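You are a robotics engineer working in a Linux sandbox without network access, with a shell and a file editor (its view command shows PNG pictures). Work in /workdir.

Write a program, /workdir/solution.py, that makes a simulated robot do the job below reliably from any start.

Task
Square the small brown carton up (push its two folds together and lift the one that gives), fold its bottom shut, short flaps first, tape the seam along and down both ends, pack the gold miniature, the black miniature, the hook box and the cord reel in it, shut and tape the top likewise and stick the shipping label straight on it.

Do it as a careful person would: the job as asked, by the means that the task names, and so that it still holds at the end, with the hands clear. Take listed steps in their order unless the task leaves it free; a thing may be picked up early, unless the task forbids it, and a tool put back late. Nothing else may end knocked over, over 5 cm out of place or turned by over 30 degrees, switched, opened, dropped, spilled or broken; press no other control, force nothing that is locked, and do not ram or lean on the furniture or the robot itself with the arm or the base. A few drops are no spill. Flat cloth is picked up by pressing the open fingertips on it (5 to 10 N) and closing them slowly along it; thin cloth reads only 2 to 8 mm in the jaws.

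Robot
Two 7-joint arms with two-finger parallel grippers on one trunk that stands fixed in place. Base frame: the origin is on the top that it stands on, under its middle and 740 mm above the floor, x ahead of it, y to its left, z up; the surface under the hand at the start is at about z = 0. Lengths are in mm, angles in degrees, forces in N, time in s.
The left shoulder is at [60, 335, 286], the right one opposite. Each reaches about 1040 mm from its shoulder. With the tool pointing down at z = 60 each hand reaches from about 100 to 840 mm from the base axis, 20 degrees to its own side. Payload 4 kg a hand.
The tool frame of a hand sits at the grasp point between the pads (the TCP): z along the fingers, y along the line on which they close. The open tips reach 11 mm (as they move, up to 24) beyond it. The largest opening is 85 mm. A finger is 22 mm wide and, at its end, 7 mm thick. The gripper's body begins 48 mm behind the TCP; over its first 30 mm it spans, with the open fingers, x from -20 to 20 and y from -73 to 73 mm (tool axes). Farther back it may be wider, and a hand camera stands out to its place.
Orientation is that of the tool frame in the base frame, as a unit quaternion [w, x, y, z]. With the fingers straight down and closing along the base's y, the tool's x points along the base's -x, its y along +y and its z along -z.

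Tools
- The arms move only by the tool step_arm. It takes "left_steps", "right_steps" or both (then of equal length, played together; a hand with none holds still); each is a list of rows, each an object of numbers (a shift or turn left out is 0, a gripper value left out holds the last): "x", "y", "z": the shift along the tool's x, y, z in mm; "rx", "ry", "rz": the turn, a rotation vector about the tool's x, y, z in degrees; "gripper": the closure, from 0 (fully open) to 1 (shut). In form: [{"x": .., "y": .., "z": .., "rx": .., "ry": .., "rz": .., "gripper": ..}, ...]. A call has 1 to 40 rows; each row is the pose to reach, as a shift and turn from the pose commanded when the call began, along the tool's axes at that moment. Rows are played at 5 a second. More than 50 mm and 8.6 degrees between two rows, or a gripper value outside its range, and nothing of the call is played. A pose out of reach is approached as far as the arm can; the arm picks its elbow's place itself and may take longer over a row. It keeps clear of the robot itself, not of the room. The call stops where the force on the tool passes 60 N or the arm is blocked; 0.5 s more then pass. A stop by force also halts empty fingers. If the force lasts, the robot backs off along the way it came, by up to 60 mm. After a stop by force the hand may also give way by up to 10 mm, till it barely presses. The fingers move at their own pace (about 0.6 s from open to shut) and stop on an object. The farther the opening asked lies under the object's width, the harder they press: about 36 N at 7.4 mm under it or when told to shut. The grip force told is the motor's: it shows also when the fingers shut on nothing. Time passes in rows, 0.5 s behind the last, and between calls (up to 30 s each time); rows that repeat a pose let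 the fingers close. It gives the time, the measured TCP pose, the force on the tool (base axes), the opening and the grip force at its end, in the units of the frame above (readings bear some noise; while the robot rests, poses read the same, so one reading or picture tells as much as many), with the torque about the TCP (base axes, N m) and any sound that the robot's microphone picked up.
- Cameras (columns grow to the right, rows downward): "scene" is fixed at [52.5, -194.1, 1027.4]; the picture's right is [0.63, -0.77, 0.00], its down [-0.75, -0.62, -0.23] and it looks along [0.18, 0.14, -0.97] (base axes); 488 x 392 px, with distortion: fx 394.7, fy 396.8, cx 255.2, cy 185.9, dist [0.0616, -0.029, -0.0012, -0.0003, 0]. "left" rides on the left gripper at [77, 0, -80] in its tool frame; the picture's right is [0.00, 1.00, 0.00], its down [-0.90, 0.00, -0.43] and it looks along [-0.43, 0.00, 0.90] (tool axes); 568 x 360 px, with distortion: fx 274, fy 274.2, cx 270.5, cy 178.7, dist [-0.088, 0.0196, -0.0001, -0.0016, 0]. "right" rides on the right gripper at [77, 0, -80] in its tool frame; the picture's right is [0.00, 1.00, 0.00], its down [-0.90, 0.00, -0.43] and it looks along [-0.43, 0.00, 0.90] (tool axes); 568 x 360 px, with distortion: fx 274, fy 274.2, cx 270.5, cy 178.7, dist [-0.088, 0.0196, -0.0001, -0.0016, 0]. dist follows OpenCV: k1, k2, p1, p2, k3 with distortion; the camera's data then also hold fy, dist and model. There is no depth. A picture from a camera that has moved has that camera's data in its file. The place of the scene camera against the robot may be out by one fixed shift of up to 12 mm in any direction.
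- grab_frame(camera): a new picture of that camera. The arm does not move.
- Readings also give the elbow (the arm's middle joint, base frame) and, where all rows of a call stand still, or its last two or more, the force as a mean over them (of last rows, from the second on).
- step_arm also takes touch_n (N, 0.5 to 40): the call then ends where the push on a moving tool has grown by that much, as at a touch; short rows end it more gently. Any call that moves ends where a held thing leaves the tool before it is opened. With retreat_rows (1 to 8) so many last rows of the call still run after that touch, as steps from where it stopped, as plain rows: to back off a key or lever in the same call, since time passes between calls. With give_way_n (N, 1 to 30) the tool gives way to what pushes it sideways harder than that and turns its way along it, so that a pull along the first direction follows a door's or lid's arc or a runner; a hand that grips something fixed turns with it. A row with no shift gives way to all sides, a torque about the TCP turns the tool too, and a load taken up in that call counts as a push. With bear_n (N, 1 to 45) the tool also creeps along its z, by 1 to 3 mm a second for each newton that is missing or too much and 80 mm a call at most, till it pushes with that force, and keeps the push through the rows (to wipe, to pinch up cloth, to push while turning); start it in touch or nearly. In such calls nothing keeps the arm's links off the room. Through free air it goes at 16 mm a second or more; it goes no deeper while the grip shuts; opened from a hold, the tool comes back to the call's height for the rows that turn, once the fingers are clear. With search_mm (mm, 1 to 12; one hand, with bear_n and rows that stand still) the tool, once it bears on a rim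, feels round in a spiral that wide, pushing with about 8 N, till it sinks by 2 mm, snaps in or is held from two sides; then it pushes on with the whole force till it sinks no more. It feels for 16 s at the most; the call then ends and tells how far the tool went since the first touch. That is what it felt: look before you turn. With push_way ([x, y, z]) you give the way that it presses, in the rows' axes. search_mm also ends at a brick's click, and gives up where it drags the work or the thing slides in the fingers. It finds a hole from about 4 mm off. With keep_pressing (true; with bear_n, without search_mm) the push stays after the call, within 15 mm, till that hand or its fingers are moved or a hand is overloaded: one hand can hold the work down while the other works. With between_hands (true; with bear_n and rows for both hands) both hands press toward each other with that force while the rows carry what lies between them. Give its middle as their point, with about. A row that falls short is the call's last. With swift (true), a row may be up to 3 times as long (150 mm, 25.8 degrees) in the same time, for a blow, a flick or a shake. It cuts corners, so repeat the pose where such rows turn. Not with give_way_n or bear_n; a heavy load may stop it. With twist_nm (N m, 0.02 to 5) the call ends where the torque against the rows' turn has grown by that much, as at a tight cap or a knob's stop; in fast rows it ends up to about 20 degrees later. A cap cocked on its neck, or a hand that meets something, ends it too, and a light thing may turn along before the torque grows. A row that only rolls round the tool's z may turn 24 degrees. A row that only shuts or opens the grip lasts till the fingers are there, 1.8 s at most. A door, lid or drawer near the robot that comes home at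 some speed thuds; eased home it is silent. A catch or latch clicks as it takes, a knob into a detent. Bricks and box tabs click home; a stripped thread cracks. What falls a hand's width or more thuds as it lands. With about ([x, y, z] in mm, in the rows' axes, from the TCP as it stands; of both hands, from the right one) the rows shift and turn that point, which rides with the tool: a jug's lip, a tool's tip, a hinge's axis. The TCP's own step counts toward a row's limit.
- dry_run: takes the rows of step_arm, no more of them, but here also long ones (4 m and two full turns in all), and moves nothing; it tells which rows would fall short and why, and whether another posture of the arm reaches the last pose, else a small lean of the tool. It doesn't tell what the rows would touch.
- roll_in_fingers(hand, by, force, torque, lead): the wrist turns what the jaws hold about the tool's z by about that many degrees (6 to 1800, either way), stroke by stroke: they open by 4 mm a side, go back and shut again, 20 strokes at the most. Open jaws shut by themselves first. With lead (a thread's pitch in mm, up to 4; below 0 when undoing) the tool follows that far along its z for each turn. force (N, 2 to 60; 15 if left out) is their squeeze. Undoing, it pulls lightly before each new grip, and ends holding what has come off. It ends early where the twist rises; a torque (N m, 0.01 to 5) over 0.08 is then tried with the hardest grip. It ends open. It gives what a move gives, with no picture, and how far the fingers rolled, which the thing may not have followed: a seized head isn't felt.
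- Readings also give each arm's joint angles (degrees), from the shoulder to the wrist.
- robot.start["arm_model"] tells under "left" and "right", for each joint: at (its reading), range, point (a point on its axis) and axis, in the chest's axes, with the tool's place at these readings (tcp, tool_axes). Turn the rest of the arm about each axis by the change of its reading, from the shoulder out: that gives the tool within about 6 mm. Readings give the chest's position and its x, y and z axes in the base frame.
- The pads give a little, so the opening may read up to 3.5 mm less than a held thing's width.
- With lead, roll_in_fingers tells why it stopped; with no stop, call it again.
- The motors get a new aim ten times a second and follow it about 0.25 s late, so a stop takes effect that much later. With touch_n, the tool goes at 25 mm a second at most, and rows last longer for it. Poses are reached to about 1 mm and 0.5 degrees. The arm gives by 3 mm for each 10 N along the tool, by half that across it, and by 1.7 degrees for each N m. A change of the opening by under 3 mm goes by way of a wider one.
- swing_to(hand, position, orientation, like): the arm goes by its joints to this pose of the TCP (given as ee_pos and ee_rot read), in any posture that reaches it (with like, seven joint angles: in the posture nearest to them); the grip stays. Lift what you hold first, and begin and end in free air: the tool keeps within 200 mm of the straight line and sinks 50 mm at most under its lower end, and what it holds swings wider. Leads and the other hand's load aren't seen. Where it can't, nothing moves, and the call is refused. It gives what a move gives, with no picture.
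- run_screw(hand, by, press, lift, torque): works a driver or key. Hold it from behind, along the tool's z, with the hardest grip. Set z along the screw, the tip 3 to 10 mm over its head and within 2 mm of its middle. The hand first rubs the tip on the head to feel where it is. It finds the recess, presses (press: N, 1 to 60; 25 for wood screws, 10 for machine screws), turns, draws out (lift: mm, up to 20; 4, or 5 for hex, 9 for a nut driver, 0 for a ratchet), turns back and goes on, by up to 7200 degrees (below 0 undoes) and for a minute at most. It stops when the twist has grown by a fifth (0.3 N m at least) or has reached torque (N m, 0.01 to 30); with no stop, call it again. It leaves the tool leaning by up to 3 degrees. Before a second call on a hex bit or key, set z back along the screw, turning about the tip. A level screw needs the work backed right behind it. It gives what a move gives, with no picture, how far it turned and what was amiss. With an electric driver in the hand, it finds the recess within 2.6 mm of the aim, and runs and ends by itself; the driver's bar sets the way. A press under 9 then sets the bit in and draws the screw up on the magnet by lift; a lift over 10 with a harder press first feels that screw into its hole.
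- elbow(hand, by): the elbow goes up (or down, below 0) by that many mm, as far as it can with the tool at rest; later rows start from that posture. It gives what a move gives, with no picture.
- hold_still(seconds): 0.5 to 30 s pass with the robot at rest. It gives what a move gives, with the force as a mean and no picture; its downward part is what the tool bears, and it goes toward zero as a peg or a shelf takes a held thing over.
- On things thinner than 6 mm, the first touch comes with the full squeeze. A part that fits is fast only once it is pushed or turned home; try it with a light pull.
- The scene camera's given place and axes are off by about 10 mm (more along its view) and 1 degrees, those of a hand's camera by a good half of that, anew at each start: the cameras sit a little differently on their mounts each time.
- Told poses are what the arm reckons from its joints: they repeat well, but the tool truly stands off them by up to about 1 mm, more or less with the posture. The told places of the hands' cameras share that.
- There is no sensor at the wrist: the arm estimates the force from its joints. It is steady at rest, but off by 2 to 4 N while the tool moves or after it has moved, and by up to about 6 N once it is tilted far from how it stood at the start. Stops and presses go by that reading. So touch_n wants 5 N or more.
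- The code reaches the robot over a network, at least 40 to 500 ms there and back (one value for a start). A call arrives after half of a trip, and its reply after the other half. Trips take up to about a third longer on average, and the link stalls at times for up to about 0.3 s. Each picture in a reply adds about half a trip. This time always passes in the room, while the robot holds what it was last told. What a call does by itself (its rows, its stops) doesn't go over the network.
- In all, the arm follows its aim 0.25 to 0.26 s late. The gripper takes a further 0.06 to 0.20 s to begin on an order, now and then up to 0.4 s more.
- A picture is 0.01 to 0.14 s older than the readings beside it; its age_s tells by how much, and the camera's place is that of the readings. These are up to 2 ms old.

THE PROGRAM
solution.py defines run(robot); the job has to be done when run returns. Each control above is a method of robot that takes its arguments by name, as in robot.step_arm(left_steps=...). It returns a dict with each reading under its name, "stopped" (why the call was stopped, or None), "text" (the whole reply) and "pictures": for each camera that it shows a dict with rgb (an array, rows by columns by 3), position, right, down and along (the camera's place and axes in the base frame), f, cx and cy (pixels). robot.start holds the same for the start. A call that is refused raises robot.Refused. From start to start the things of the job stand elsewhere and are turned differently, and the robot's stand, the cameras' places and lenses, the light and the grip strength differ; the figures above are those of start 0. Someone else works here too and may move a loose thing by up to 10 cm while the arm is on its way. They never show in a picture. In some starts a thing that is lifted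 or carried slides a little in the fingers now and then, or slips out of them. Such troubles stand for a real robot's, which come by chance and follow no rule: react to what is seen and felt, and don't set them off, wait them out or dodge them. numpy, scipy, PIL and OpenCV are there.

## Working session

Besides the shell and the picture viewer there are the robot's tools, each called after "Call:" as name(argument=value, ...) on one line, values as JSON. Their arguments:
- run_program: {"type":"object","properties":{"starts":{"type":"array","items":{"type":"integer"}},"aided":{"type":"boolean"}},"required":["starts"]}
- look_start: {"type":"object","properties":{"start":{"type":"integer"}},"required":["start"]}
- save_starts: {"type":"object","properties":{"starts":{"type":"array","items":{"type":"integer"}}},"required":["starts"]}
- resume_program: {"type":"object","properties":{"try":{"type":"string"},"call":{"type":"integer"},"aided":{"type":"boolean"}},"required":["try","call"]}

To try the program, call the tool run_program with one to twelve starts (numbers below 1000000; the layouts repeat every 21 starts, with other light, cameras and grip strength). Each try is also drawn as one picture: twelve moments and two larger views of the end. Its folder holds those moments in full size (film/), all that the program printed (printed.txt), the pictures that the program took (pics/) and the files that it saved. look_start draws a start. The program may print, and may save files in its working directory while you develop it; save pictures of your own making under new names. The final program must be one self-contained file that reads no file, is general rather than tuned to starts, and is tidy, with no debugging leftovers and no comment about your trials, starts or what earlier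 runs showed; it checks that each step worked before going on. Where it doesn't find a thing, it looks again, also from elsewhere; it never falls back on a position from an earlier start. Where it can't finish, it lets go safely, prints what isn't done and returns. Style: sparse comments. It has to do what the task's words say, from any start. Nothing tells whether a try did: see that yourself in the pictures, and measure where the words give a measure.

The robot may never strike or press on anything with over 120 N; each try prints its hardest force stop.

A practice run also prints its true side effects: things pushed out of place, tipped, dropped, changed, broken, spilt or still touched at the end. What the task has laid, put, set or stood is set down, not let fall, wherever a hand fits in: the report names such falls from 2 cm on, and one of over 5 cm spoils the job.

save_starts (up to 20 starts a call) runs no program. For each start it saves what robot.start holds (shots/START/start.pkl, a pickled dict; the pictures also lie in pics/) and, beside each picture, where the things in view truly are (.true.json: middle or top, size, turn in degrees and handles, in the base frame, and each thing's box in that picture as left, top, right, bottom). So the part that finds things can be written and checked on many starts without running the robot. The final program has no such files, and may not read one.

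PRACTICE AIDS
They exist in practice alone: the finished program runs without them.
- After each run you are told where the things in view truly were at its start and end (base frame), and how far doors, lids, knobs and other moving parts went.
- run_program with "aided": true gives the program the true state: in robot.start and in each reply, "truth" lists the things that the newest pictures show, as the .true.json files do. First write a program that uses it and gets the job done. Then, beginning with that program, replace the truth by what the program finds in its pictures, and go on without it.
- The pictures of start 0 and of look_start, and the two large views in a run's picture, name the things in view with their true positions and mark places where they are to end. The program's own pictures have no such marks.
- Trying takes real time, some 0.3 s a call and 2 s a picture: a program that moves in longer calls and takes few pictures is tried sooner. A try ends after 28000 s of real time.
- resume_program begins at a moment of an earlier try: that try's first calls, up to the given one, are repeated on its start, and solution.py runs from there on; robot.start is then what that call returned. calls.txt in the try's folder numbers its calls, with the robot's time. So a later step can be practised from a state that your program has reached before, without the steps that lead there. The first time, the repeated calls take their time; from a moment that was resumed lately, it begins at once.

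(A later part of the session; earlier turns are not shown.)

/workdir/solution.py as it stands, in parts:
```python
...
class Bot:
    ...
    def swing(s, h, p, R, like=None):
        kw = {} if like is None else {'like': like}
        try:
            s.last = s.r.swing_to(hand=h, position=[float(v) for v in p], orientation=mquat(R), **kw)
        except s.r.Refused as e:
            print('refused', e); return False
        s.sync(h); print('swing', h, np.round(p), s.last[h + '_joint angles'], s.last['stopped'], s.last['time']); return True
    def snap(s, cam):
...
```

View /workdir/a.png

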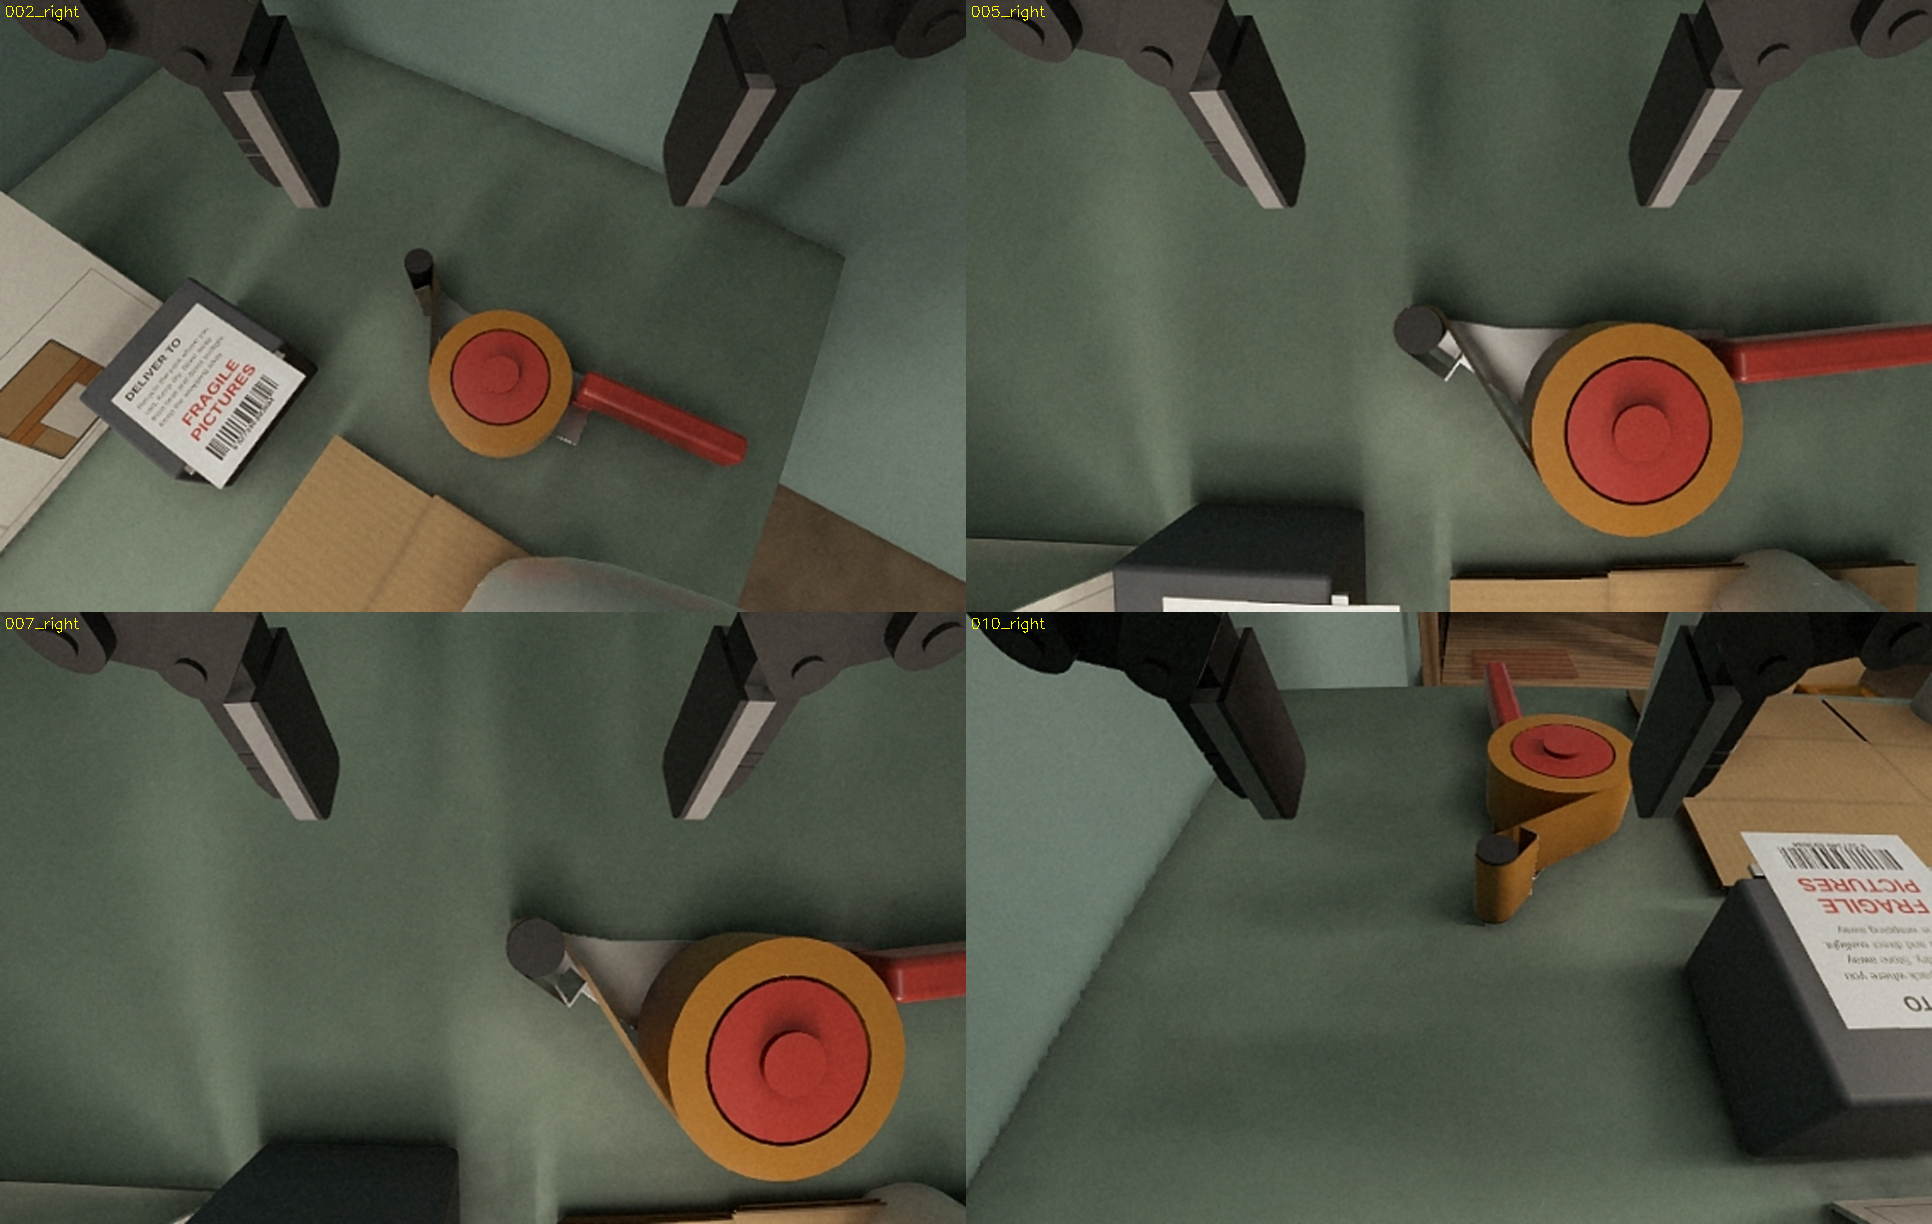

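View /workdir/b.png

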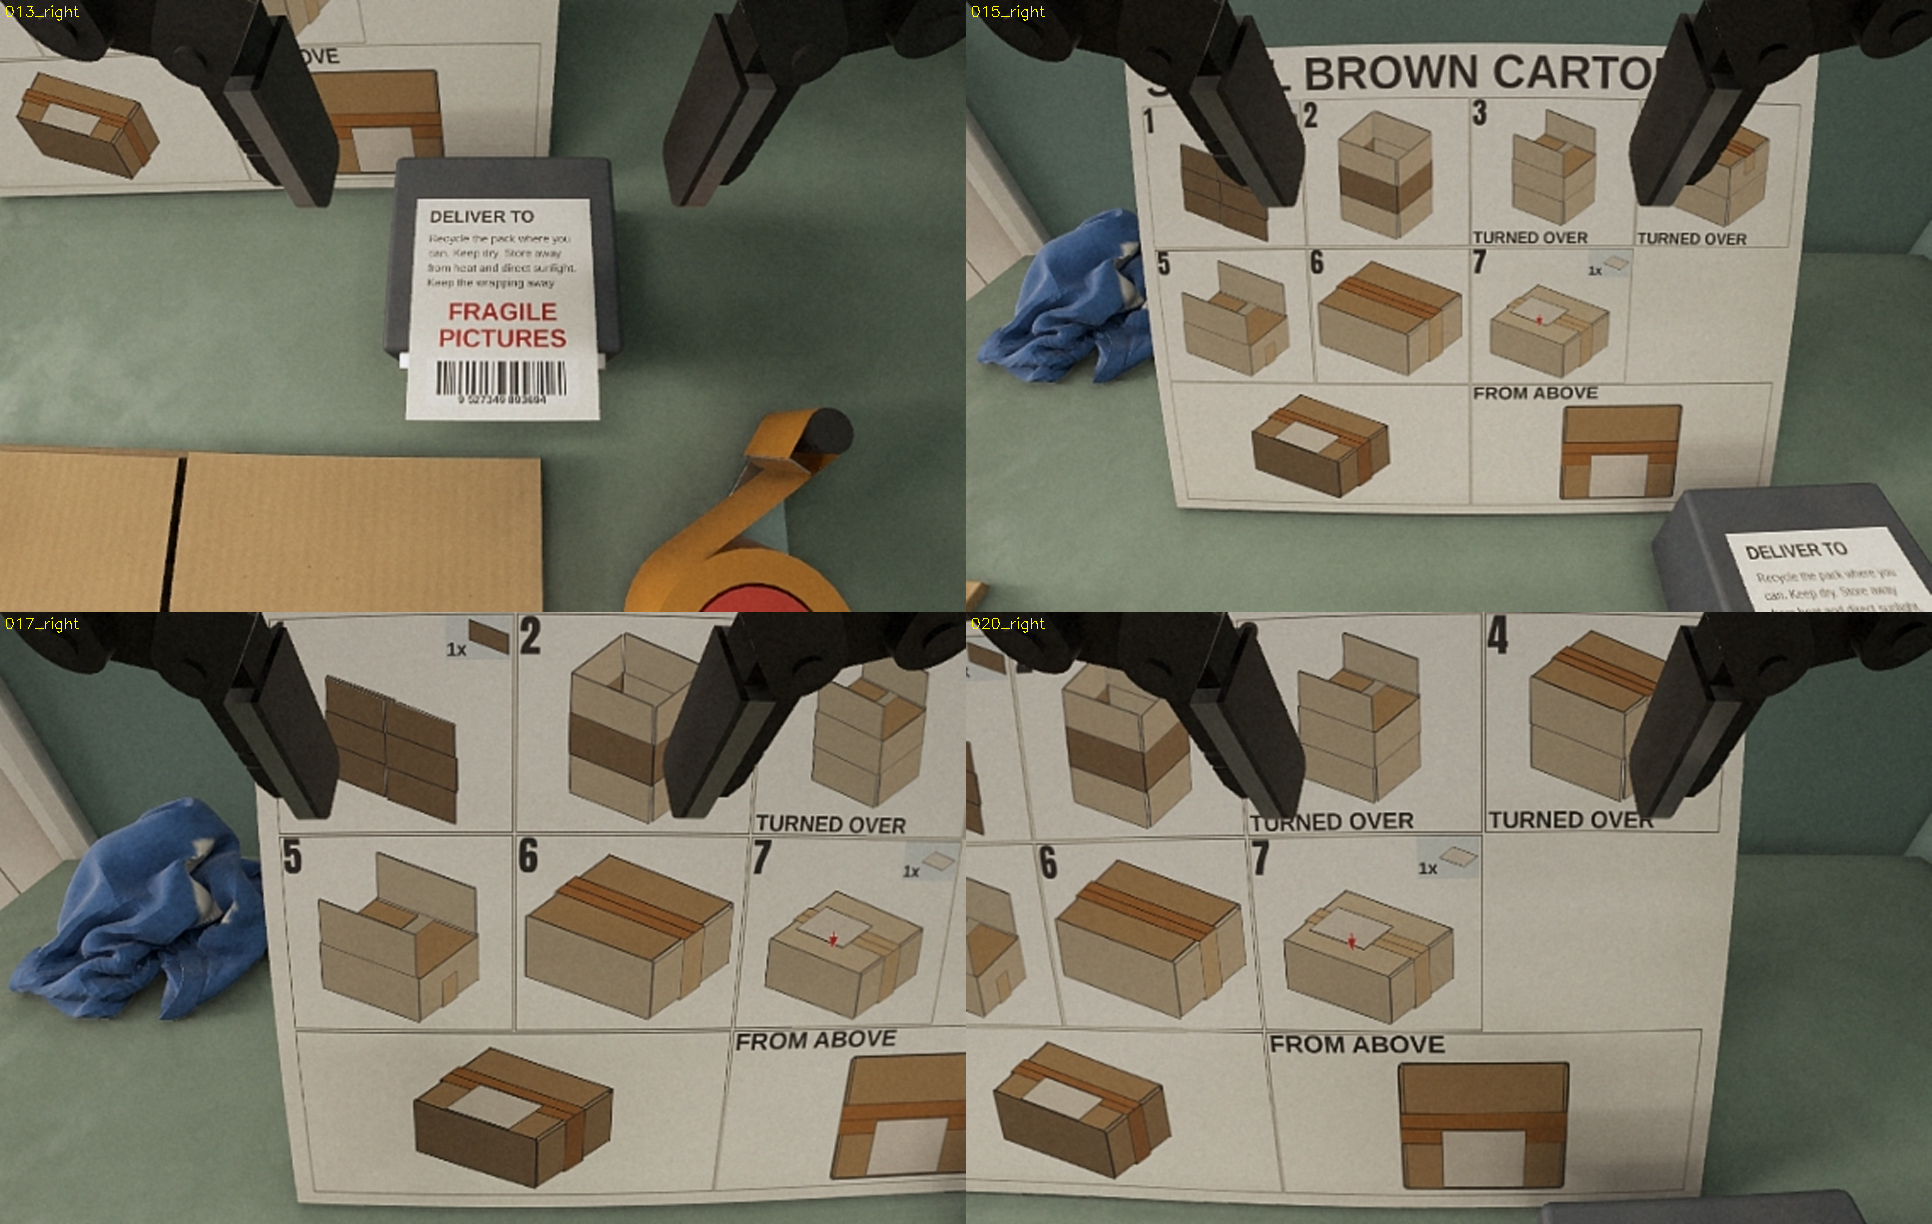

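View /workdir/c.png

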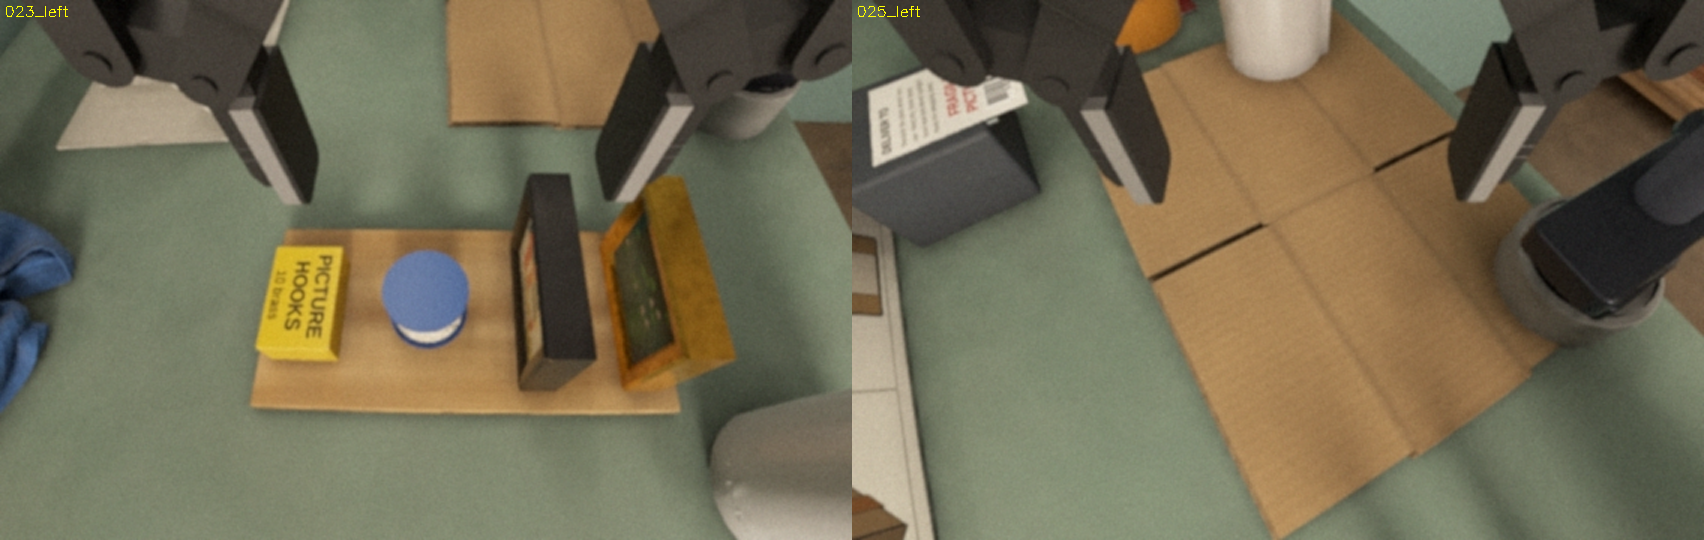

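```bash
cd /workdir; cat > dev/k0.py <<'EOF'
import pickle, numpy as np
from scipy.spatial.transform import Rotation as Rot
np.set_printoptions(precision=3, suppress=True, linewidth=150)
for i in (0,5,11):
    s=pickle.load(open(f'shots/{i}/start.pkl','rb'))
    for h in ('left','right'):
        m=s['arm_model'][h]
        P=np.array(m['point']);A=np.array(m['axis']);t=np.array(m['tcp']);R=np.array(m['tool_axes']).T
        for j in range(7):
            Q=Rot.from_rotvec(A[j]*np.radians(-m['at'][j])).as_matrix(); c=P[j].copy()
            P[j:]=(P[j:]-c)@Q.T+c; A[j:]=A[j:]@Q.T; t=Q@(t-c)+c; R=Q@R
        print(i,h);print(np.hstack([P+s['chest position'],A]));print(t+s['chest position'],R.ravel())
EOF
python3 dev/k0.py
```

```text
0 left
[[  60.     330.     157.7      0.       0.      -1.   ]
 [  59.983  335.401  286.      -0.       1.      -0.   ]
 [  59.947  341.727  496.392   -0.       0.       1.   ]
 [  59.968  335.373  706.79    -0.       1.       0.   ]
 [  59.953  329.042  915.195   -0.      -0.       1.   ]
 [  59.891  328.867 1021.149   -0.       1.       0.   ]
 [  59.827  328.657 1188.649   -0.      -0.       1.   ]]
[  59.798  328.639 1330.649] [-1.  0. -0. -0. -1. -0. -0. -0.  1.]
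0 right
[[  60.    -330.     157.7      0.       0.       1.   ]
 [  60.031 -335.316  286.       0.       1.      -0.   ]
 [  59.948 -341.792  496.37     0.       0.      -1.   ]
 [  60.036 -335.433  706.756   -0.       1.       0.   ]
 [  60.008 -329.003  915.144    0.       0.      -1.   ]
 [  59.953 -328.836 1021.04     0.       1.      -0.   ]
 [  59.904 -328.642 1188.54    -0.       0.      -1.   ]]
[  59.883 -328.66  1330.54 ] [-1.  0.  0. -0. -1. -0.  0. -0.  1.]
5 left
[[  59.9    329.9    157.5      0.       0.      -1.   ]
 [  59.902  335.26   285.8     -0.       1.       0.   ]
 [  59.923  341.681  496.271   -0.       0.       1.   ]
 [  59.891  335.271  706.581   -0.       1.       0.   ]
 [  59.857  328.869  915.018   -0.       0.       1.   ]
 [  59.928  328.702 1020.941    0.       1.       0.   ]
 [  59.911  328.544 1188.341    0.       0.       1.   ]]
[  59.948  328.605 1330.441] [-1. -0.  0.  0. -1.  0.  0.  0.  1.]
5 right
[[  59.9   -330.1    157.5      0.       0.       1.   ]
 [  59.95  -335.508  285.8      0.       1.       0.   ]
 [  59.887 -341.832  496.233   -0.      -0.      -1.   ]
 [  59.917 -335.465  706.629    0.       1.      -0.   ]
 [  59.979 -329.088  915.046   -0.      -0.      -1.   ]
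 [  59.958 -328.872 1020.996    0.       1.      -0.   ]
 [  60.003 -328.739 1188.496    0.      -0.      -1.   ]]
[  59.973 -328.785 1330.497] [-1.  0. -0. -0. -1.  0. -0.  0.  1.]
11 left
[[  60.1    330.     157.4      0.       0.      -1.   ]
 [  60.138  335.353  285.7     -0.       1.       0.   ]
 [  60.101  341.761  496.118   -0.      -0.       1.   ]
 [  60.087  335.355  706.446   -0.       1.       0.   ]
 [  60.01   329.002  914.829   -0.      -0.       1.   ]
 [  60.001  328.805 1020.837    0.       1.       0.   ]
 [  59.99   328.668 1188.337   -0.      -0.       1.   ]]
[  59.893  328.653 1330.338] [-1.  0. -0.  0. -1. -0. -0. -0.  1.]
11 right
[[  60.1   -330.     157.4      0.       0.       1.   ]
 [  60.146 -335.408  285.7      0.       1.       0.   ]
 [  60.099 -341.763  496.107    0.      -0.      -1.   ]
 [  60.071 -335.364  706.458   -0.       1.      -0.   ]
 [  60.085 -329.03   914.886    0.       0.      -1.   ]
 [  60.014 -328.805 1020.84    -0.       1.       0.   ]
 [  60.058 -328.681 1188.34    -0.      -0.      -1.   ]]
[  60.068 -328.746 1330.34 ] [-1. -0.  0.  0. -1.  0.  0.  0.  1.]
```

```bash
cd /workdir; cat > dev/lib0.py <<'EOF'
import numpy as np, cv2, json, time
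from scipy.spatial.transform import Rotation as Rot
np.set_printoptions(precision=1, suppress=True, linewidth=170)
X, Y, Z = np.eye(3)
HANDS = ('left', 'right')
def V(*a): return np.array(a, float)
def unit(v):
    v = np.asarray(v, float); return v / np.linalg.norm(v)
def qmat(q): return Rot.from_quat([q[1], q[2], q[3], q[0]]).as_matrix()
def mquat(R):
    x, y, z, w = Rot.from_matrix(R).as_quat(); return [float(w), float(x), float(y), float(z)]
def rot(axis, deg):
    x, y, z = unit(axis); a = np.radians(deg)
    K = np.array([[0, -z, y], [z, 0, -x], [-y, x, 0]])
    return np.eye(3) + np.sin(a) * K + (1 - np.cos(a)) * K @ K
def rvec(R): return np.degrees(Rot.from_matrix(R).as_rotvec())
def rmat(v): return Rot.from_rotvec(np.radians(v)).as_matrix()
def frame(z, x):
    z = unit(z); x = np.asarray(x, float); x = unit(x - z * (x @ z))
    return np.column_stack([x, np.cross(z, x), z])
DOWN = np.diag([-1., 1, -1])
def camlook(target, dist, R):
    along = R @ np.array([-0.43, 0, 0.903])
    return np.asarray(target, float) - along * dist - R @ np.array([77, 0, -80.])

JP = np.array([[60, 330, 157.6], [60, 335.4, 285.9], [60, 341.8, 496.3], [60, 335.4, 706.6], [60, 329, 915], [60, 328.8, 1021], [60, 328.7, 1188.4], [60, 328.7, 1330.5]])
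JA = np.array([-Z, Y, Z, Y, Z, Y, Z])
LO = V(-175, -126, -175, 2, -175, -117, -175); HI = V(175, 126, 175, 145, 175, 117, 175)
def fk(h, q):
    m = V(1, 1 if h == 'left' else -1, 1)
    P = JP * m; A = JA * m * m[1]
    R = np.eye(3); p = P[0]; pts = []; axes = []
    for j in range(7):
        pts.append(p); axes.append(R @ A[j]); R = R @ rot(A[j], q[j]); p = p + R @ (P[j + 1] - P[j])
    return p, R @ np.diag([-1., -1, 1]), np.array(pts), np.array(axes)
def ik(h, p, R, q, elbow=None, iters=60):
    q = np.array(q, float)
    for it in range(iters):
        p1, R1, pts, ax = fk(h, q)
        e = np.r_[(p - p1) / 300, np.radians(rvec(R @ R1.T))]
        J = np.vstack([np.cross(ax, p1 - pts).T / 300, ax.T])
        Ji = J.T @ np.linalg.inv(J @ J.T + 1e-4 * np.eye(6))
        g = -np.radians(np.maximum(q - HI + 12, 0) + np.minimum(q - LO - 12, 0)) * 2
        if elbow is not None:
            g[:3] += np.cross(ax[:3], pts[3] - pts[:3]) @ unit(elbow) / 400
        if it > iters - 8: g *= 0
        dq = Ji @ e + (np.eye(7) - Ji @ J) @ g * 0.6
        dq *= min(1, 0.35 / (np.abs(dq).max() + 1e-9))
        q = np.clip(q + np.degrees(dq), LO + 1, HI - 1)
        if np.abs(dq).max() < 1e-4 and np.abs(e).max() < 1e-3: break
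    p1, R1, pts, ax = fk(h, q)
    return q, np.linalg.norm(p - p1) + 5 * np.linalg.norm(rvec(R @ R1.T)), pts
def posture(h, p, R, elbow=Z):
    best = None
    for q0 in ([0, 20, -30, 100, 10, 70, 90], [0, 20, -30, 100, 10, 70, -90], [0, 20, -30, 100, 0, -50, 90], [0, 20, -30, 100, 0, -50, -90]):
        q, e, pts = ik(h, p, R, q0, elbow)
        sc = e * 10 - min(np.minimum(q - LO, HI - q).min(), 25) + (q[5] < 0) * 10
        if best is None or sc < best[0]: best = sc, q, e, pts
    return best[1:]

class Bot:
    def __init__(s, robot):
        s.r = robot; s.last = robot.start; s.cmd = {}; s.grip = {}
        for h in HANDS: s.sync(h)
    def pose(s, h): return np.array(s.last[h + '_ee_pos'], float), qmat(s.last[h + '_ee_rot'])
    def q(s, h): return s.last[h + '_joint angles']
    def force(s, h): return np.array(s.last[h + '_force'])
    def sync(s, h): s.cmd[h] = s.pose(h)
    def show(s, h, tag=''):
        l = s.last
        print(f"{l['time']:6.1f} {tag} {h[0]} p", s.pose(h)[0], 'd', s.pose(h)[0] - s.cmd[h][0], 'F', s.force(h), 'T', np.array(l[h + '_torque']).round(2).tolist(), 'w', l[h + '_grip_width'], 'q', np.round(s.q(h)).astype(int), l['stopped'] or '', l.get('sound', ''))
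    def swing(s, h, p, R, like=None, elbow=Z):
        if like is None: like, e, pts = posture(h, np.array(p, float), R, elbow)
        try:
            s.last = s.r.swing_to(hand=h, position=[float(v) for v in p], orientation=mquat(R), like=[float(v) for v in like])
        except s.r.Refused as e:
            print('refused', e); return False
        s.sync(h); s.show(h, 'swing'); return True
    def move(s, left=None, right=None, v=40, w=7.5, hold=0, **kw):
        """left/right: list of (p, R[, grip]) waypoints; None entries keep."""
        ways = {h: ([x] if isinstance(x, tuple) else x) for h, x in (('left', left), ('right', right)) if x is not None}
        cur = {h: s.cmd[h] for h in ways}; seq = {h: [] for h in ways}
        for k in range(max(len(x) for x in ways.values())):
            n = 1; tg = {}
            for h in ways:
                t = ways[h][min(k, len(ways[h]) - 1)]
                p = cur[h][0] if t[0] is None else np.array(t[0], float); R = cur[h][1] if t[1] is None else t[1]
                r = rvec(cur[h][1].T @ R); tg[h] = p, R, r, (t[2] if len(t) > 2 else None)
                n = max(n, int(np.ceil(np.linalg.norm(p - cur[h][0]) / v - 1e-6)), int(np.ceil(np.linalg.norm(r) / w - 1e-6)))
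            for h in ways:
                p, R, r, g = tg[h]
                for i in range(1, n + 1):
                    seq[h].append((cur[h][0] + (p - cur[h][0]) * i / n, cur[h][1] @ rmat(r * i / n), g))
                cur[h] = p, R
        for h in ways: seq[h] += [seq[h][-1]] * hold
        N = len(seq[next(iter(ways))])
        for a in range(0, N, 40):
            args = {}
            for h in ways:
                p0, R0 = s.cmd[h]; rows = []
                for p, R, g in seq[h][a:a + 40]:
                    d = R0.T @ (p - p0); r = rvec(R0.T @ R)
                    row = dict(zip(('x', 'y', 'z', 'rx', 'ry', 'rz'), map(float, np.r_[d, r])))
                    if g is not None: row['gripper'] = float(g)
                    rows.append(row)
                args[h + '_steps'] = rows
            s.last = s.r.step_arm(**args, **kw)
            for h in ways:
                if s.last['stopped'] or 'bear_n' in kw or 'give_way_n' in kw: s.sync(h)
                else: s.cmd[h] = seq[h][a:a + 40][-1][:2]
                s.show(h, 'move')
            if s.last['stopped']: return False
        return True
    def snap(s, cam):
        r = s.r.grab_frame(camera=cam); return r
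    def truth(s, r=None, key='carton'):
        r = r or s.last
        out = []
        for t in r.get('truth', []):
            if key in t['name'] and 'leaflet' not in t['name']:
                nm = t['name'].replace('small brown carton', '').strip() or 'body'
                if 'now' in t: out.append(f"{nm}={t['now']:.0f}")
                else: out.append(f"{nm}:{t.get('centre', t.get('top'))} yaw {t.get('yaw')} tilt {t.get('tilt')}")
        print('    T', '; '.join(sorted(out)))
EOF
cat dev/lib0.py > solution.py; cat >> solution.py <<'EOF'

def run(robot):
    b = Bot(robot)
    R = rot(Z, 90) @ DOWN
    b.swing('right', (200, -110, 200), R)
    b.move(right=((200, -110, 40), R, 0))
    print(b.last['text']); print(b.last.keys(), b.last['pictures'].keys()); b.truth()
    b.move(right=((200, -110, 0), R), touch_n=8)
    print(b.last['text']); b.truth()
    b.truth(b.snap('scene'))
    p = b.pose('right')[0]
    b.move(right=(p + V(0, 0, -2), R), hold=2)
    p = b.cmd['right'][0]
    b.move(right=(p + V(20, 0, 0), R), v=5, hold=2)
    b.truth(b.snap('scene'))
    b.move(right=(p + V(-40, 0, 0), R), v=5, hold=2)
    b.truth(b.snap('scene'))
    b.move(right=(p + V(20, 40, 0), R), v=5, hold=2)
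    b.truth(b.snap('scene'))
    b.move(right=(p + V(20, 40, 0), rot(Z, 20) @ R), w=2, hold=2)
    b.truth(b.snap('scene'))
    b.snap('right')
EOF
python3 - <<'EOF'
import sys,pickle; sys.path.insert(0,'/workdir/dev')
from lib0 import *
s=pickle.load(open('/workdir/shots/0/start.pkl','rb'))
for h in HANDS:
    print(fk(h,s[h+'_joint angles'])[:2], s[h+'_ee_pos'])
t=time.time(); print(posture('right',V(200,-110,200),rot(Z,90)@DOWN), time.time()-t)
EOF
```

```text
(array([436.6, 144.6, 294.6]), array([[-1.,  0.,  0.],
       [ 0.,  1., -0.],
       [-0., -0., -1.]])) [436.4, 144.4, 294.2]
(array([ 415.2, -197.7,  392.3]), array([[-1., -0.,  0.],
       [-0.,  1.,  0.],
       [-0.,  0., -1.]])) [415.0, -197.7, 391.9]
(array([ -73.5,   -5.3, -122.8,  125.4,   -5.7,   51.8, -135.8]), np.float64(9.406851006824186e-06), array([[  60. , -330. ,  157.6],
       [  54.8, -331.5,  285.9],
       [  43.1, -314.5,  495.4],
       [  32.7, -291.6,  704.3],
       [ 142.1, -170. ,  575. ],
       [ 200.1, -110.1,  509.5],
       [ 200. , -110. ,  342.1]])) 0.050534725189208984
```

Call:
run_program(starts=[8], aided=true)

```text
start 8: the program ran to its end; ended at 32 s after 14 calls; force stops 0; side effects: parcel left is still touched; picture: runs/003_start8/film.png
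truly, at the start (base frame, mm): gold miniature middle [143.0, 219.0, 51.0], turned 89.0 degrees; small brown carton inside top [70.0, -71.0, 99.0], turned -90.0 degrees; black miniature middle [208.0, 217.0, 51.0], turned 89.0 degrees; hook box middle [356.0, 213.0, 24.0], turned 89.0 degrees; cord reel middle [277.0, 215.0, 30.0], turned 89.0 degrees; shipping label middle [339.0, -346.0, 75.0], turned -90.0 degrees; carton leaflet middle [540.0, -166.0, 133.0], turned -90.0 degrees; label feeder middle [365.0, -346.0, 38.0], turned -90.0 degrees; small brown carton front top flap middle [214.0, -71.0, 2.0], turned to 0.0 degrees (shut 90.0, open 0.0); small brown carton left top flap middle [210.0, -56.0, 9.0], turned to 0.0 degrees (shut 90.0, open 0.0); small brown carton back top flap middle [214.0, -261.0, 12.0], turned to 0.0 degrees (shut 90.0, open 0.0); order board middle [253.0, 216.0, 6.0], turned 89.0 degrees; blue team shirt middle [654.0, 221.0, 31.0], its own corners (two of the hem, then the upper outer ends) [[686.0, 232.0, 9.0], [660.0, 239.0, 1.0], [596.0, 307.0, 1.0], [681.0, 121.0, 2.0]], the middle of its top edge [610.0, 204.0, 2.0], 21% lying open; small brown carton left wall middle [115.0, -56.0, 9.0], turned to 2.0 degrees (shut 90.0, open 0.0); small brown carton back wall middle [115.0, -261.0, 12.0], turned to 178.0 degrees (shut 90.0, open 0.0)
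truly, at the end (base frame, mm): small brown carton middle [136.0, -43.0, 2.0], turned -89.0 degrees; gold miniature middle [143.0, 219.0, 51.0], turned 89.0 degrees; small brown carton inside top [92.0, -44.0, 99.0], turned -89.0 degrees; black miniature middle [208.0, 217.0, 51.0], turned 89.0 degrees; hook box middle [356.0, 213.0, 24.0], turned 89.0 degrees; cord reel middle [277.0, 215.0, 30.0], turned 89.0 degrees; shipping label middle [339.0, -346.0, 75.0], turned -90.0 degrees; small brown carton front top flap middle [235.0, -42.0, 2.0], turned to 0.0 degrees (shut 90.0, open 0.0); small brown carton left top flap middle [231.0, -27.0, 9.0], turned to 0.3 degrees (shut 90.0, open 0.0); small brown carton left wall middle [136.0, -28.0, 9.0], turned to 2.0 degrees (shut 90.0, open 0.0); small brown carton back top flap middle [238.0, -232.0, 12.0], turned to 0.0 degrees (shut 90.0, open 0.0); small brown carton left bottom flap middle [41.0, -29.0, 9.0], turned to 0.0 degrees (shut 90.0, open 0.0); small brown carton back wall middle [139.0, -233.0, 12.0], turned to 178.0 degrees (shut 90.0, open 0.0); small brown carton front bottom flap middle [38.0, -45.0, 2.0], turned to 0.0 degrees (shut 90.0, open 0.0); small brown carton back bottom flap middle [40.0, -234.0, 12.0], turned to 0.0 degrees (shut 90.0, open 0.0); order board middle [253.0, 216.0, 6.0], turned 89.0 degrees
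truly, parts that move: small brown carton front top flap turns from 90 (shut) to 0 (open) degrees: 0 at the start, 0 to 0 on the way, 0 at the end; small brown carton left top flap turns from 90 (shut) to 0 (open) degrees: 0 at the start, 0 to 0.3 on the way, 0.3 at the end; small brown carton back top flap turns from 90 (shut) to 0 (open) degrees: 0 at the start, 0 to 0 on the way, 0 at the end; small brown carton left wall turns from 90 (shut) to 0 (open) degrees: 2 at the start, 2 to 2 on the way, 2 at the end; small brown carton back wall turns from 90 (shut) to 0 (open) degrees: 178 at the start, 178 to 178 on the way, 178 at the end; small brown carton left bottom flap turns from 90 (shut) to 0 (open) degrees: 0 at the start, 0 to 0 on the way, 0 at the end; small brown carton front bottom flap turns from 90 (shut) to 0 (open) degrees: 0 at the start, 0 to 0 on the way, 0 at the end; small brown carton back bottom flap turns from 90 (shut) to 0 (open) degrees: 0 at the start, 0 to 0 on the way, 0 at the end
os: [200.4, -110.2, 23.4]
right_ee_rot: [0.001, 0.707, -0.707, -0.002]
right_force: [-1.9, 0.1, 3.2]
right_torque: [0.02, 0.02, 0.14]
right_grip_width: 85.1
right_grip_force: 0.6
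right_joint angles: [-107.3, -33.6, -152.3, 140.5, -59.7, 17.6, -80.6]
right_elbow: [113.0, -99.8, 634.0]
right joints allow a turn about the tool's z of: [110.0, -300.0]
chest position: [-0.1, -0.0, 285.9]
chest axes: [[1.0, 0.0, 0.0], [0.0, 1.0, 0.0], [0.0, 0.0, 1.0]]
stopped in row 1 (right hand): the force on the tool changed by as much as was asked; the commanded pose now lies on the row's line, as far along as the tool got
    T back bottom flap=0; back top flap=0; back wall=178; front bottom flap=0; front top flap=0; inside:[70.0, -71.0, 99.0] yaw -90.0 tilt None; left bottom flap=0; left top flap=0; left wall=2
    T back bottom flap=0; back top flap=0; back wall=178; front bottom flap=0; front top flap=0; inside:[70.0, -71.0, 99.0] yaw -90.0 tilt None; left bottom flap=0; left top flap=0; left wall=2
  19.5 move r p [ 200.2 -110.2   23.1] d [-0.2  0.   1.7] F [-1.8  0.9  8.8] T [0.01, 0.17, 0.16] w 85.5 q [-106  -34 -151  141  -62   18  -79]  
  21.3 move r p [ 217.1 -110.1   22.8] d [-3.3  0.1  1.4] F [-4.5  1.3  9.6] T [-0.34, 0.32, 0.14] w 85.8 q [-108  -35 -149  138  -59   21  -78]  
    T back bottom flap=0; back top flap=0; back wall=178; front bottom flap=0; front top flap=0; inside:[85.0, -70.0, 99.0] yaw -90.0 tilt None; left bottom flap=0; left top flap=0; left wall=2
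  24.8 move r p [ 162.1 -110.1   22.4] d [1.7 0.1 1. ] F [2.7 0.3 5.9] T [0.01, -0.14, 0.08] w 86.6 q [ -93  -35 -144  144  -74   20  -74]  
    T back bottom flap=0; back top flap=0; back wall=178; front bottom flap=0; front top flap=-0; inside:[38.0, -73.0, 99.0] yaw -89.0 tilt None; left bottom flap=0; left top flap=0; left wall=2
  28.8 move r p [217.6 -71.   23. ] d [-2.8 -0.8  1.6] F [-3.8 -2.6  9.6] T [-0.28, 0.23, 0.09] w 85.5 q [ -95  -40 -138  132  -59   30  -84]  
    T back bottom flap=0; back top flap=0; back wall=178; front bottom flap=0; front top flap=0; inside:[86.0, -36.0, 99.0] yaw -89.0 tilt None; left bottom flap=0; left top flap=0; left wall=2
  31.9 move r p [219.4 -68.3  22.9] d [-1.   1.9  1.5] F [-0.9  2.3  4.9] T [-0.16, 0.12, -0.06] w 85.5 q [ -98  -38 -142  132  -56   28  -68]  
    T back bottom flap=0; back top flap=0; back wall=178; front bottom flap=0; front top flap=0; inside:[92.0, -44.0, 99.0] yaw -89.0 tilt None; left bottom flap=0; left top flap=0; left wall=2
```

```bash
cd /workdir; cat $(ls -d runs/* | tail -1)/printed.txt
```

```text
  14.6 swing r p [ 199.9 -109.9  200.1] d [0. 0. 0.] F [ 0.5 -0.1  0.2] T [0.2, 0.16, 0.13] w 85.1 q [ -67   -7 -115  125   -8   52 -134]  
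  16.4 move r p [ 199.8 -109.6   40. ] d [-0.2  0.4  0. ] F [-0.1  0.7  0. ] T [-0.11, 0.09, 0.1] w 85.1 q [-103  -31 -147  140  -52   21  -88]  
time: 16.4
left_ee_pos: [408.7, 210.1, 358.6]
left_ee_rot: [-0.001, -0.001, 1.0, 0.0]
left_force: [0.8, 1.2, 1.0]
left_torque: [-0.16, 0.05, 0.05]
left_grip_width: 85.1
left_grip_force: 0.1
left_joint angles: [1.6, 8.8, -20.5, 88.0, 3.1, 83.9, 157.8]
left_elbow: [121.9, 334.1, 702.0]
right_ee_pos: [199.8, -109.6, 40.0]
right_ee_rot: [0.0, 0.707, -0.707, -0.002]
right_force: [-0.1, 0.7, 0.0]
right_torque: [-0.11, 0.09, 0.1]
right_grip_width: 85.1
right_grip_force: 0.0
right_joint angles: [-102.6, -31.1, -146.7, 139.8, -52.2, 21.3, -87.8]
right_elbow: [91.0, -112.0, 644.1]
right joints allow a turn about the tool's z of: [110.0, -310.0]
chest position: [-0.1, -0.0, 285.9]
chest axes: [[1.0, 0.0, 0.0], [0.0, 1.0, 0.0], [0.0, 0.0, 1.0]]
dict_keys(['stopped', 'text', 'time', 'left_ee_pos', 'left_ee_rot', 'left_force', 'left_torque', 'left_grip_width', 'left_grip_force', 'left_joint angles', 'left_elbow', 'right_ee_pos', 'right_ee_rot', 'right_force', 'right_torque', 'right_grip_width', 'right_grip_force', 'right_joint angles', 'right_elbow', "right joints allow a turn about the tool's z of", 'chest position', 'chest axes', 'truth', 'pictures']) dict_keys([])
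    T back bottom flap=0; back top flap=0; back wall=178; front bottom flap=0; front top flap=0; inside:[70.0, -71.0, 99.0] yaw -90.0 tilt None; left bottom flap=0; left top flap=0; left wall=2
  18.1 move r p [ 200.4 -110.2   23.4] d [0. 0. 0.] F [-1.9  0.1  3.2] T [0.02, 0.02, 0.14] w 85.1 q [-107  -34 -152  140  -60   18  -81] stopped in row 1 (right hand): the force on the tool changed by as much as was asked; the commanded pose now lies on the row's line, as far along as the tool got 
time: 18.1
left_ee_pos: [408.7, 210.1, 358.7]
left_ee_rot: [-0.001, -0.001, 1.0, 0.0]
left_force: [0.6, 1.6, 0.6]
left_torque: [-0.27, 0.05, 0.06]
left_grip_width: 85.1
left_grip_force: 0.1
left_joint angles: [1.6, 8.8, -20.5, 88.0, 3.1, 83.9, 157.8]
left_elbow: [121.9, 334.1, 702.0]
right_ee_pos: [200.4, -110.2, 23.4]
right_ee_rot: [0.001, 0.707, -0.707, -0.002]
right_force: [-1.9, 0.1, 3.2]
right_torque: [0.02, 0.02, 0.14]
right_grip_width: 85.1
right_grip_force: 0.6
right_joint angles: [-107.3, -33.6, -152.3, 140.5, -59.7, 17.6, -80.6]
right_elbow: [113.0, -99.8, 634.0]
right joints allow a turn about the tool's z of: [110.0, -300.0]
chest position: [-0.1, -0.0, 285.9]
chest axes: [[1.0, 0.0, 0.0], [0.0, 1.0, 0.0], [0.0, 0.0, 1.0]]
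stopped in row 1 (right hand): the force on the tool changed by as much as was asked; the commanded pose now lies on the row's line, as far along as the tool got
    T back bottom flap=0; back top flap=0; back wall=178; front bottom flap=0; front top flap=0; inside:[70.0, -71.0, 99.0] yaw -90.0 tilt None; left bottom flap=0; left top flap=0; left wall=2
    T back bottom flap=0; back top flap=0; back wall=178; front bottom flap=0; front top flap=0; inside:[70.0, -71.0, 99.0] yaw -90.0 tilt None; left bottom flap=0; left top flap=0; left wall=2
  19.5 move r p [ 200.2 -110.2   23.1] d [-0.2  0.   1.7] F [-1.8  0.9  8.8] T [0.01, 0.17, 0.16] w 85.5 q [-106  -34 -151  141  -62   18  -79]  
  21.3 move r p [ 217.1 -110.1   22.8] d [-3.3  0.1  1.4] F [-4.5  1.3  9.6] T [-0.34, 0.32, 0.14] w 85.8 q [-108  -35 -149  138  -59   21  -78]  
    T back bottom flap=0; back top flap=0; back wall=178; front bottom flap=0; front top flap=0; inside:[85.0, -70.0, 99.0] yaw -90.0 tilt None; left bottom flap=0; left top flap=0; left wall=2
  24.8 move r p [ 162.1 -110.1   22.4] d [1.7 0.1 1. ] F [2.7 0.3 5.9] T [0.01, -0.14, 0.08] w 86.6 q [ -93  -35 -144  144  -74   20  -74]  
    T back bottom flap=0; back top flap=0; back wall=178; front bottom flap=0; front top flap=-0; inside:[38.0, -73.0, 99.0] yaw -89.0 tilt None; left bottom flap=0; left top flap=0; left wall=2
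  28.8 move r p [217.6 -71.   23. ] d [-2.8 -0.8  1.6] F [-3.8 -2.6  9.6] T [-0.28, 0.23, 0.09] w 85.5 q [ -95  -40 -138  132  -59   30  -84]  
    T back bottom flap=0; back top flap=0; back wall=178; front bottom flap=0; front top flap=0; inside:[86.0, -36.0, 99.0] yaw -89.0 tilt None; left bottom flap=0; left top flap=0; left wall=2
  31.9 move r p [219.4 -68.3  22.9] d [-1.   1.9  1.5] F [-0.9  2.3  4.9] T [-0.16, 0.12, -0.06] w 85.5 q [ -98  -38 -142  132  -56   28  -68]  
    T back bottom flap=0; back top flap=0; back wall=178; front bottom flap=0; front top flap=0; inside:[92.0, -44.0, 99.0] yaw -89.0 tilt None; left bottom flap=0; left top flap=0; left wall=2
```

```bash
cd /workdir; cat >> dev/lib0.py <<'EOF'

_log = open('log.txt', 'w')
def print(*a):
    _log.write(' '.join(str(x) for x in a) + '\n'); _log.flush()
def tip(p, R, d=24.): return np.array(p, float) - R[:, 2] * d
EOF
sed -i "s/l\['stopped'\] or '', /(l['stopped'] or '')[:75], /" dev/lib0.py
cat > dev/last.sh <<'EOF'
#!/bin/bash
d=$(ls -d /workdir/runs/* | tail -1); echo $d
EOF
chmod +x dev/last.sh
cat dev/lib0.py > solution.py; cat >> solution.py <<'EOF'

def run(robot):
    b = Bot(robot)
    R = frame(-Z, -Y)
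    b.swing('left', (120, -60, 200), R)
    b.move(left=((120, -60, 55), R, 1))
    b.move(left=((120, -60, 20), R), touch_n=8)
    p = b.pose('left')[0] - 2 * Z
    b.move(left=[(p, R), (p + V(28, 20, 0), R)], v=8, hold=2)
    b.move(left=(p + V(28, 20, 60), R))
    r = b.snap('scene'); b.truth(r)
    c = [t for t in r['truth'] if 'left wall' in t['name']][0]['centre']
    A = V(c[0], c[1] + 95, 0); C = A - 410 * Y
    print(A, C)
    RL = frame(V(0, -0.17, -1), -Y)
    RR = frame(V(-0.55, 0.25, -0.8), Y)
    b.move(left=[(tip(A + V(0, 30, 60), RL), RL, 0.5), (tip(A + V(0, 30, 4), RL), RL)])
    b.swing('right', tip(C + V(30, -15, 120), RR), RR)
    b.move(right=(None, None, 1), hold=3)
    b.move(right=[(tip(C + V(0, -22, 40), RR), RR), (tip(C + V(0, -22, 8), RR), RR)], v=20)
    b.truth(b.snap('scene')); b.snap('right'); b.snap('left')
    b.move(right=(tip(C + V(0, 0, 8), RR), RR), v=10)
    b.move(left=(tip(A + V(0, -20, 4), RL), RL), touch_n=10, v=3)
    print(b.last['text'])
    b.move(left=(None, None), right=(None, None), hold=2)
    b.truth(b.snap('scene'))
EOF
```

```text
(no output)
```

Call:
run_program(starts=[8], aided=true)

```text
start 8: the program ran to its end; ended at 33 s after 17 calls; force stops 0; side effects: none; picture: runs/004_start8/film.png
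truly, at the start (base frame, mm): gold miniature middle [143.0, 219.0, 51.0], turned 89.0 degrees; small brown carton inside top [70.0, -71.0, 99.0], turned -90.0 degrees; black miniature middle [208.0, 217.0, 51.0], turned 89.0 degrees; hook box middle [356.0, 213.0, 24.0], turned 89.0 degrees; cord reel middle [277.0, 215.0, 30.0], turned 89.0 degrees; shipping label middle [339.0, -346.0, 75.0], turned -90.0 degrees; carton leaflet middle [540.0, -166.0, 133.0], turned -90.0 degrees; label feeder middle [365.0, -346.0, 38.0], turned -90.0 degrees; small brown carton front top flap middle [214.0, -71.0, 2.0], turned to 0.0 degrees (shut 90.0, open 0.0); small brown carton left top flap middle [210.0, -56.0, 9.0], turned to 0.0 degrees (shut 90.0, open 0.0); small brown carton back top flap middle [214.0, -261.0, 12.0], turned to 0.0 degrees (shut 90.0, open 0.0); order board middle [253.0, 216.0, 6.0], turned 89.0 degrees; blue team shirt middle [654.0, 221.0, 31.0], its own corners (two of the hem, then the upper outer ends) [[686.0, 232.0, 9.0], [660.0, 239.0, 1.0], [596.0, 307.0, 1.0], [681.0, 121.0, 2.0]], the middle of its top edge [610.0, 204.0, 2.0], 21% lying open; small brown carton left wall middle [115.0, -56.0, 9.0], turned to 2.0 degrees (shut 90.0, open 0.0); small brown carton back wall middle [115.0, -261.0, 12.0], turned to 178.0 degrees (shut 90.0, open 0.0)
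truly, at the end (base frame, mm): small brown carton middle [118.0, -58.0, 2.0], turned -91.0 degrees; gold miniature middle [143.0, 219.0, 51.0], turned 89.0 degrees; small brown carton inside top [74.0, -57.0, 99.0], turned -91.0 degrees; black miniature middle [208.0, 217.0, 51.0], turned 89.0 degrees; hook box middle [356.0, 213.0, 24.0], turned 89.0 degrees; cord reel middle [277.0, 215.0, 30.0], turned 89.0 degrees; shipping label middle [339.0, -346.0, 75.0], turned -90.0 degrees; small brown carton left wall middle [119.0, -43.0, 9.0], turned to 2.0 degrees (shut 90.0, open 0.0); red tape gun middle [130.0, -492.0, 29.0], turned 5.0 degrees; small brown carton back wall middle [115.0, -248.0, 12.0], turned to 178.0 degrees (shut 90.0, open 0.0); small brown carton left bottom flap middle [24.0, -41.0, 9.0], turned to 0.0 degrees (shut 90.0, open 0.0); small brown carton left top flap middle [214.0, -44.0, 9.0], turned to 0.0 degrees (shut 90.0, open 0.0); small brown carton front bottom flap middle [20.0, -56.0, 2.0], turned to 0.0 degrees (shut 90.0, open 0.0); small brown carton front top flap middle [217.0, -60.0, 2.0], turned to 0.0 degrees (shut 90.0, open 0.0); small brown carton back top flap middle [214.0, -249.0, 12.0], turned to 0.0 degrees (shut 90.0, open 0.0); small brown carton back bottom flap middle [16.0, -246.0, 12.0], turned to 0.0 degrees (shut 90.0, open 0.0)
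truly, parts that move: small brown carton front top flap turns from 90 (shut) to 0 (open) degrees: 0 at the start, 0 to 0 on the way, 0 at the end; small brown carton left top flap turns from 90 (shut) to 0 (open) degrees: 0 at the start, 0 to 0 on the way, 0 at the end; small brown carton back top flap turns from 90 (shut) to 0 (open) degrees: 0 at the start, 0 to 0 on the way, 0 at the end; small brown carton left wall turns from 90 (shut) to 0 (open) degrees: 2 at the start, 2 to 2 on the way, 2 at the end; small brown carton back wall turns from 90 (shut) to 0 (open) degrees: 178 at the start, 178 to 178 on the way, 178 at the end; small brown carton left bottom flap turns from 90 (shut) to 0 (open) degrees: 0 at the start, 0 to 0 on the way, 0 at the end; small brown carton front bottom flap turns from 90 (shut) to 0 (open) degrees: 0 at the start, 0 to 0 on the way, 0 at the end; small brown carton back bottom flap turns from 90 (shut) to 0 (open) degrees: 0 at the start, 0 to 0 on the way, 0 at the end
```

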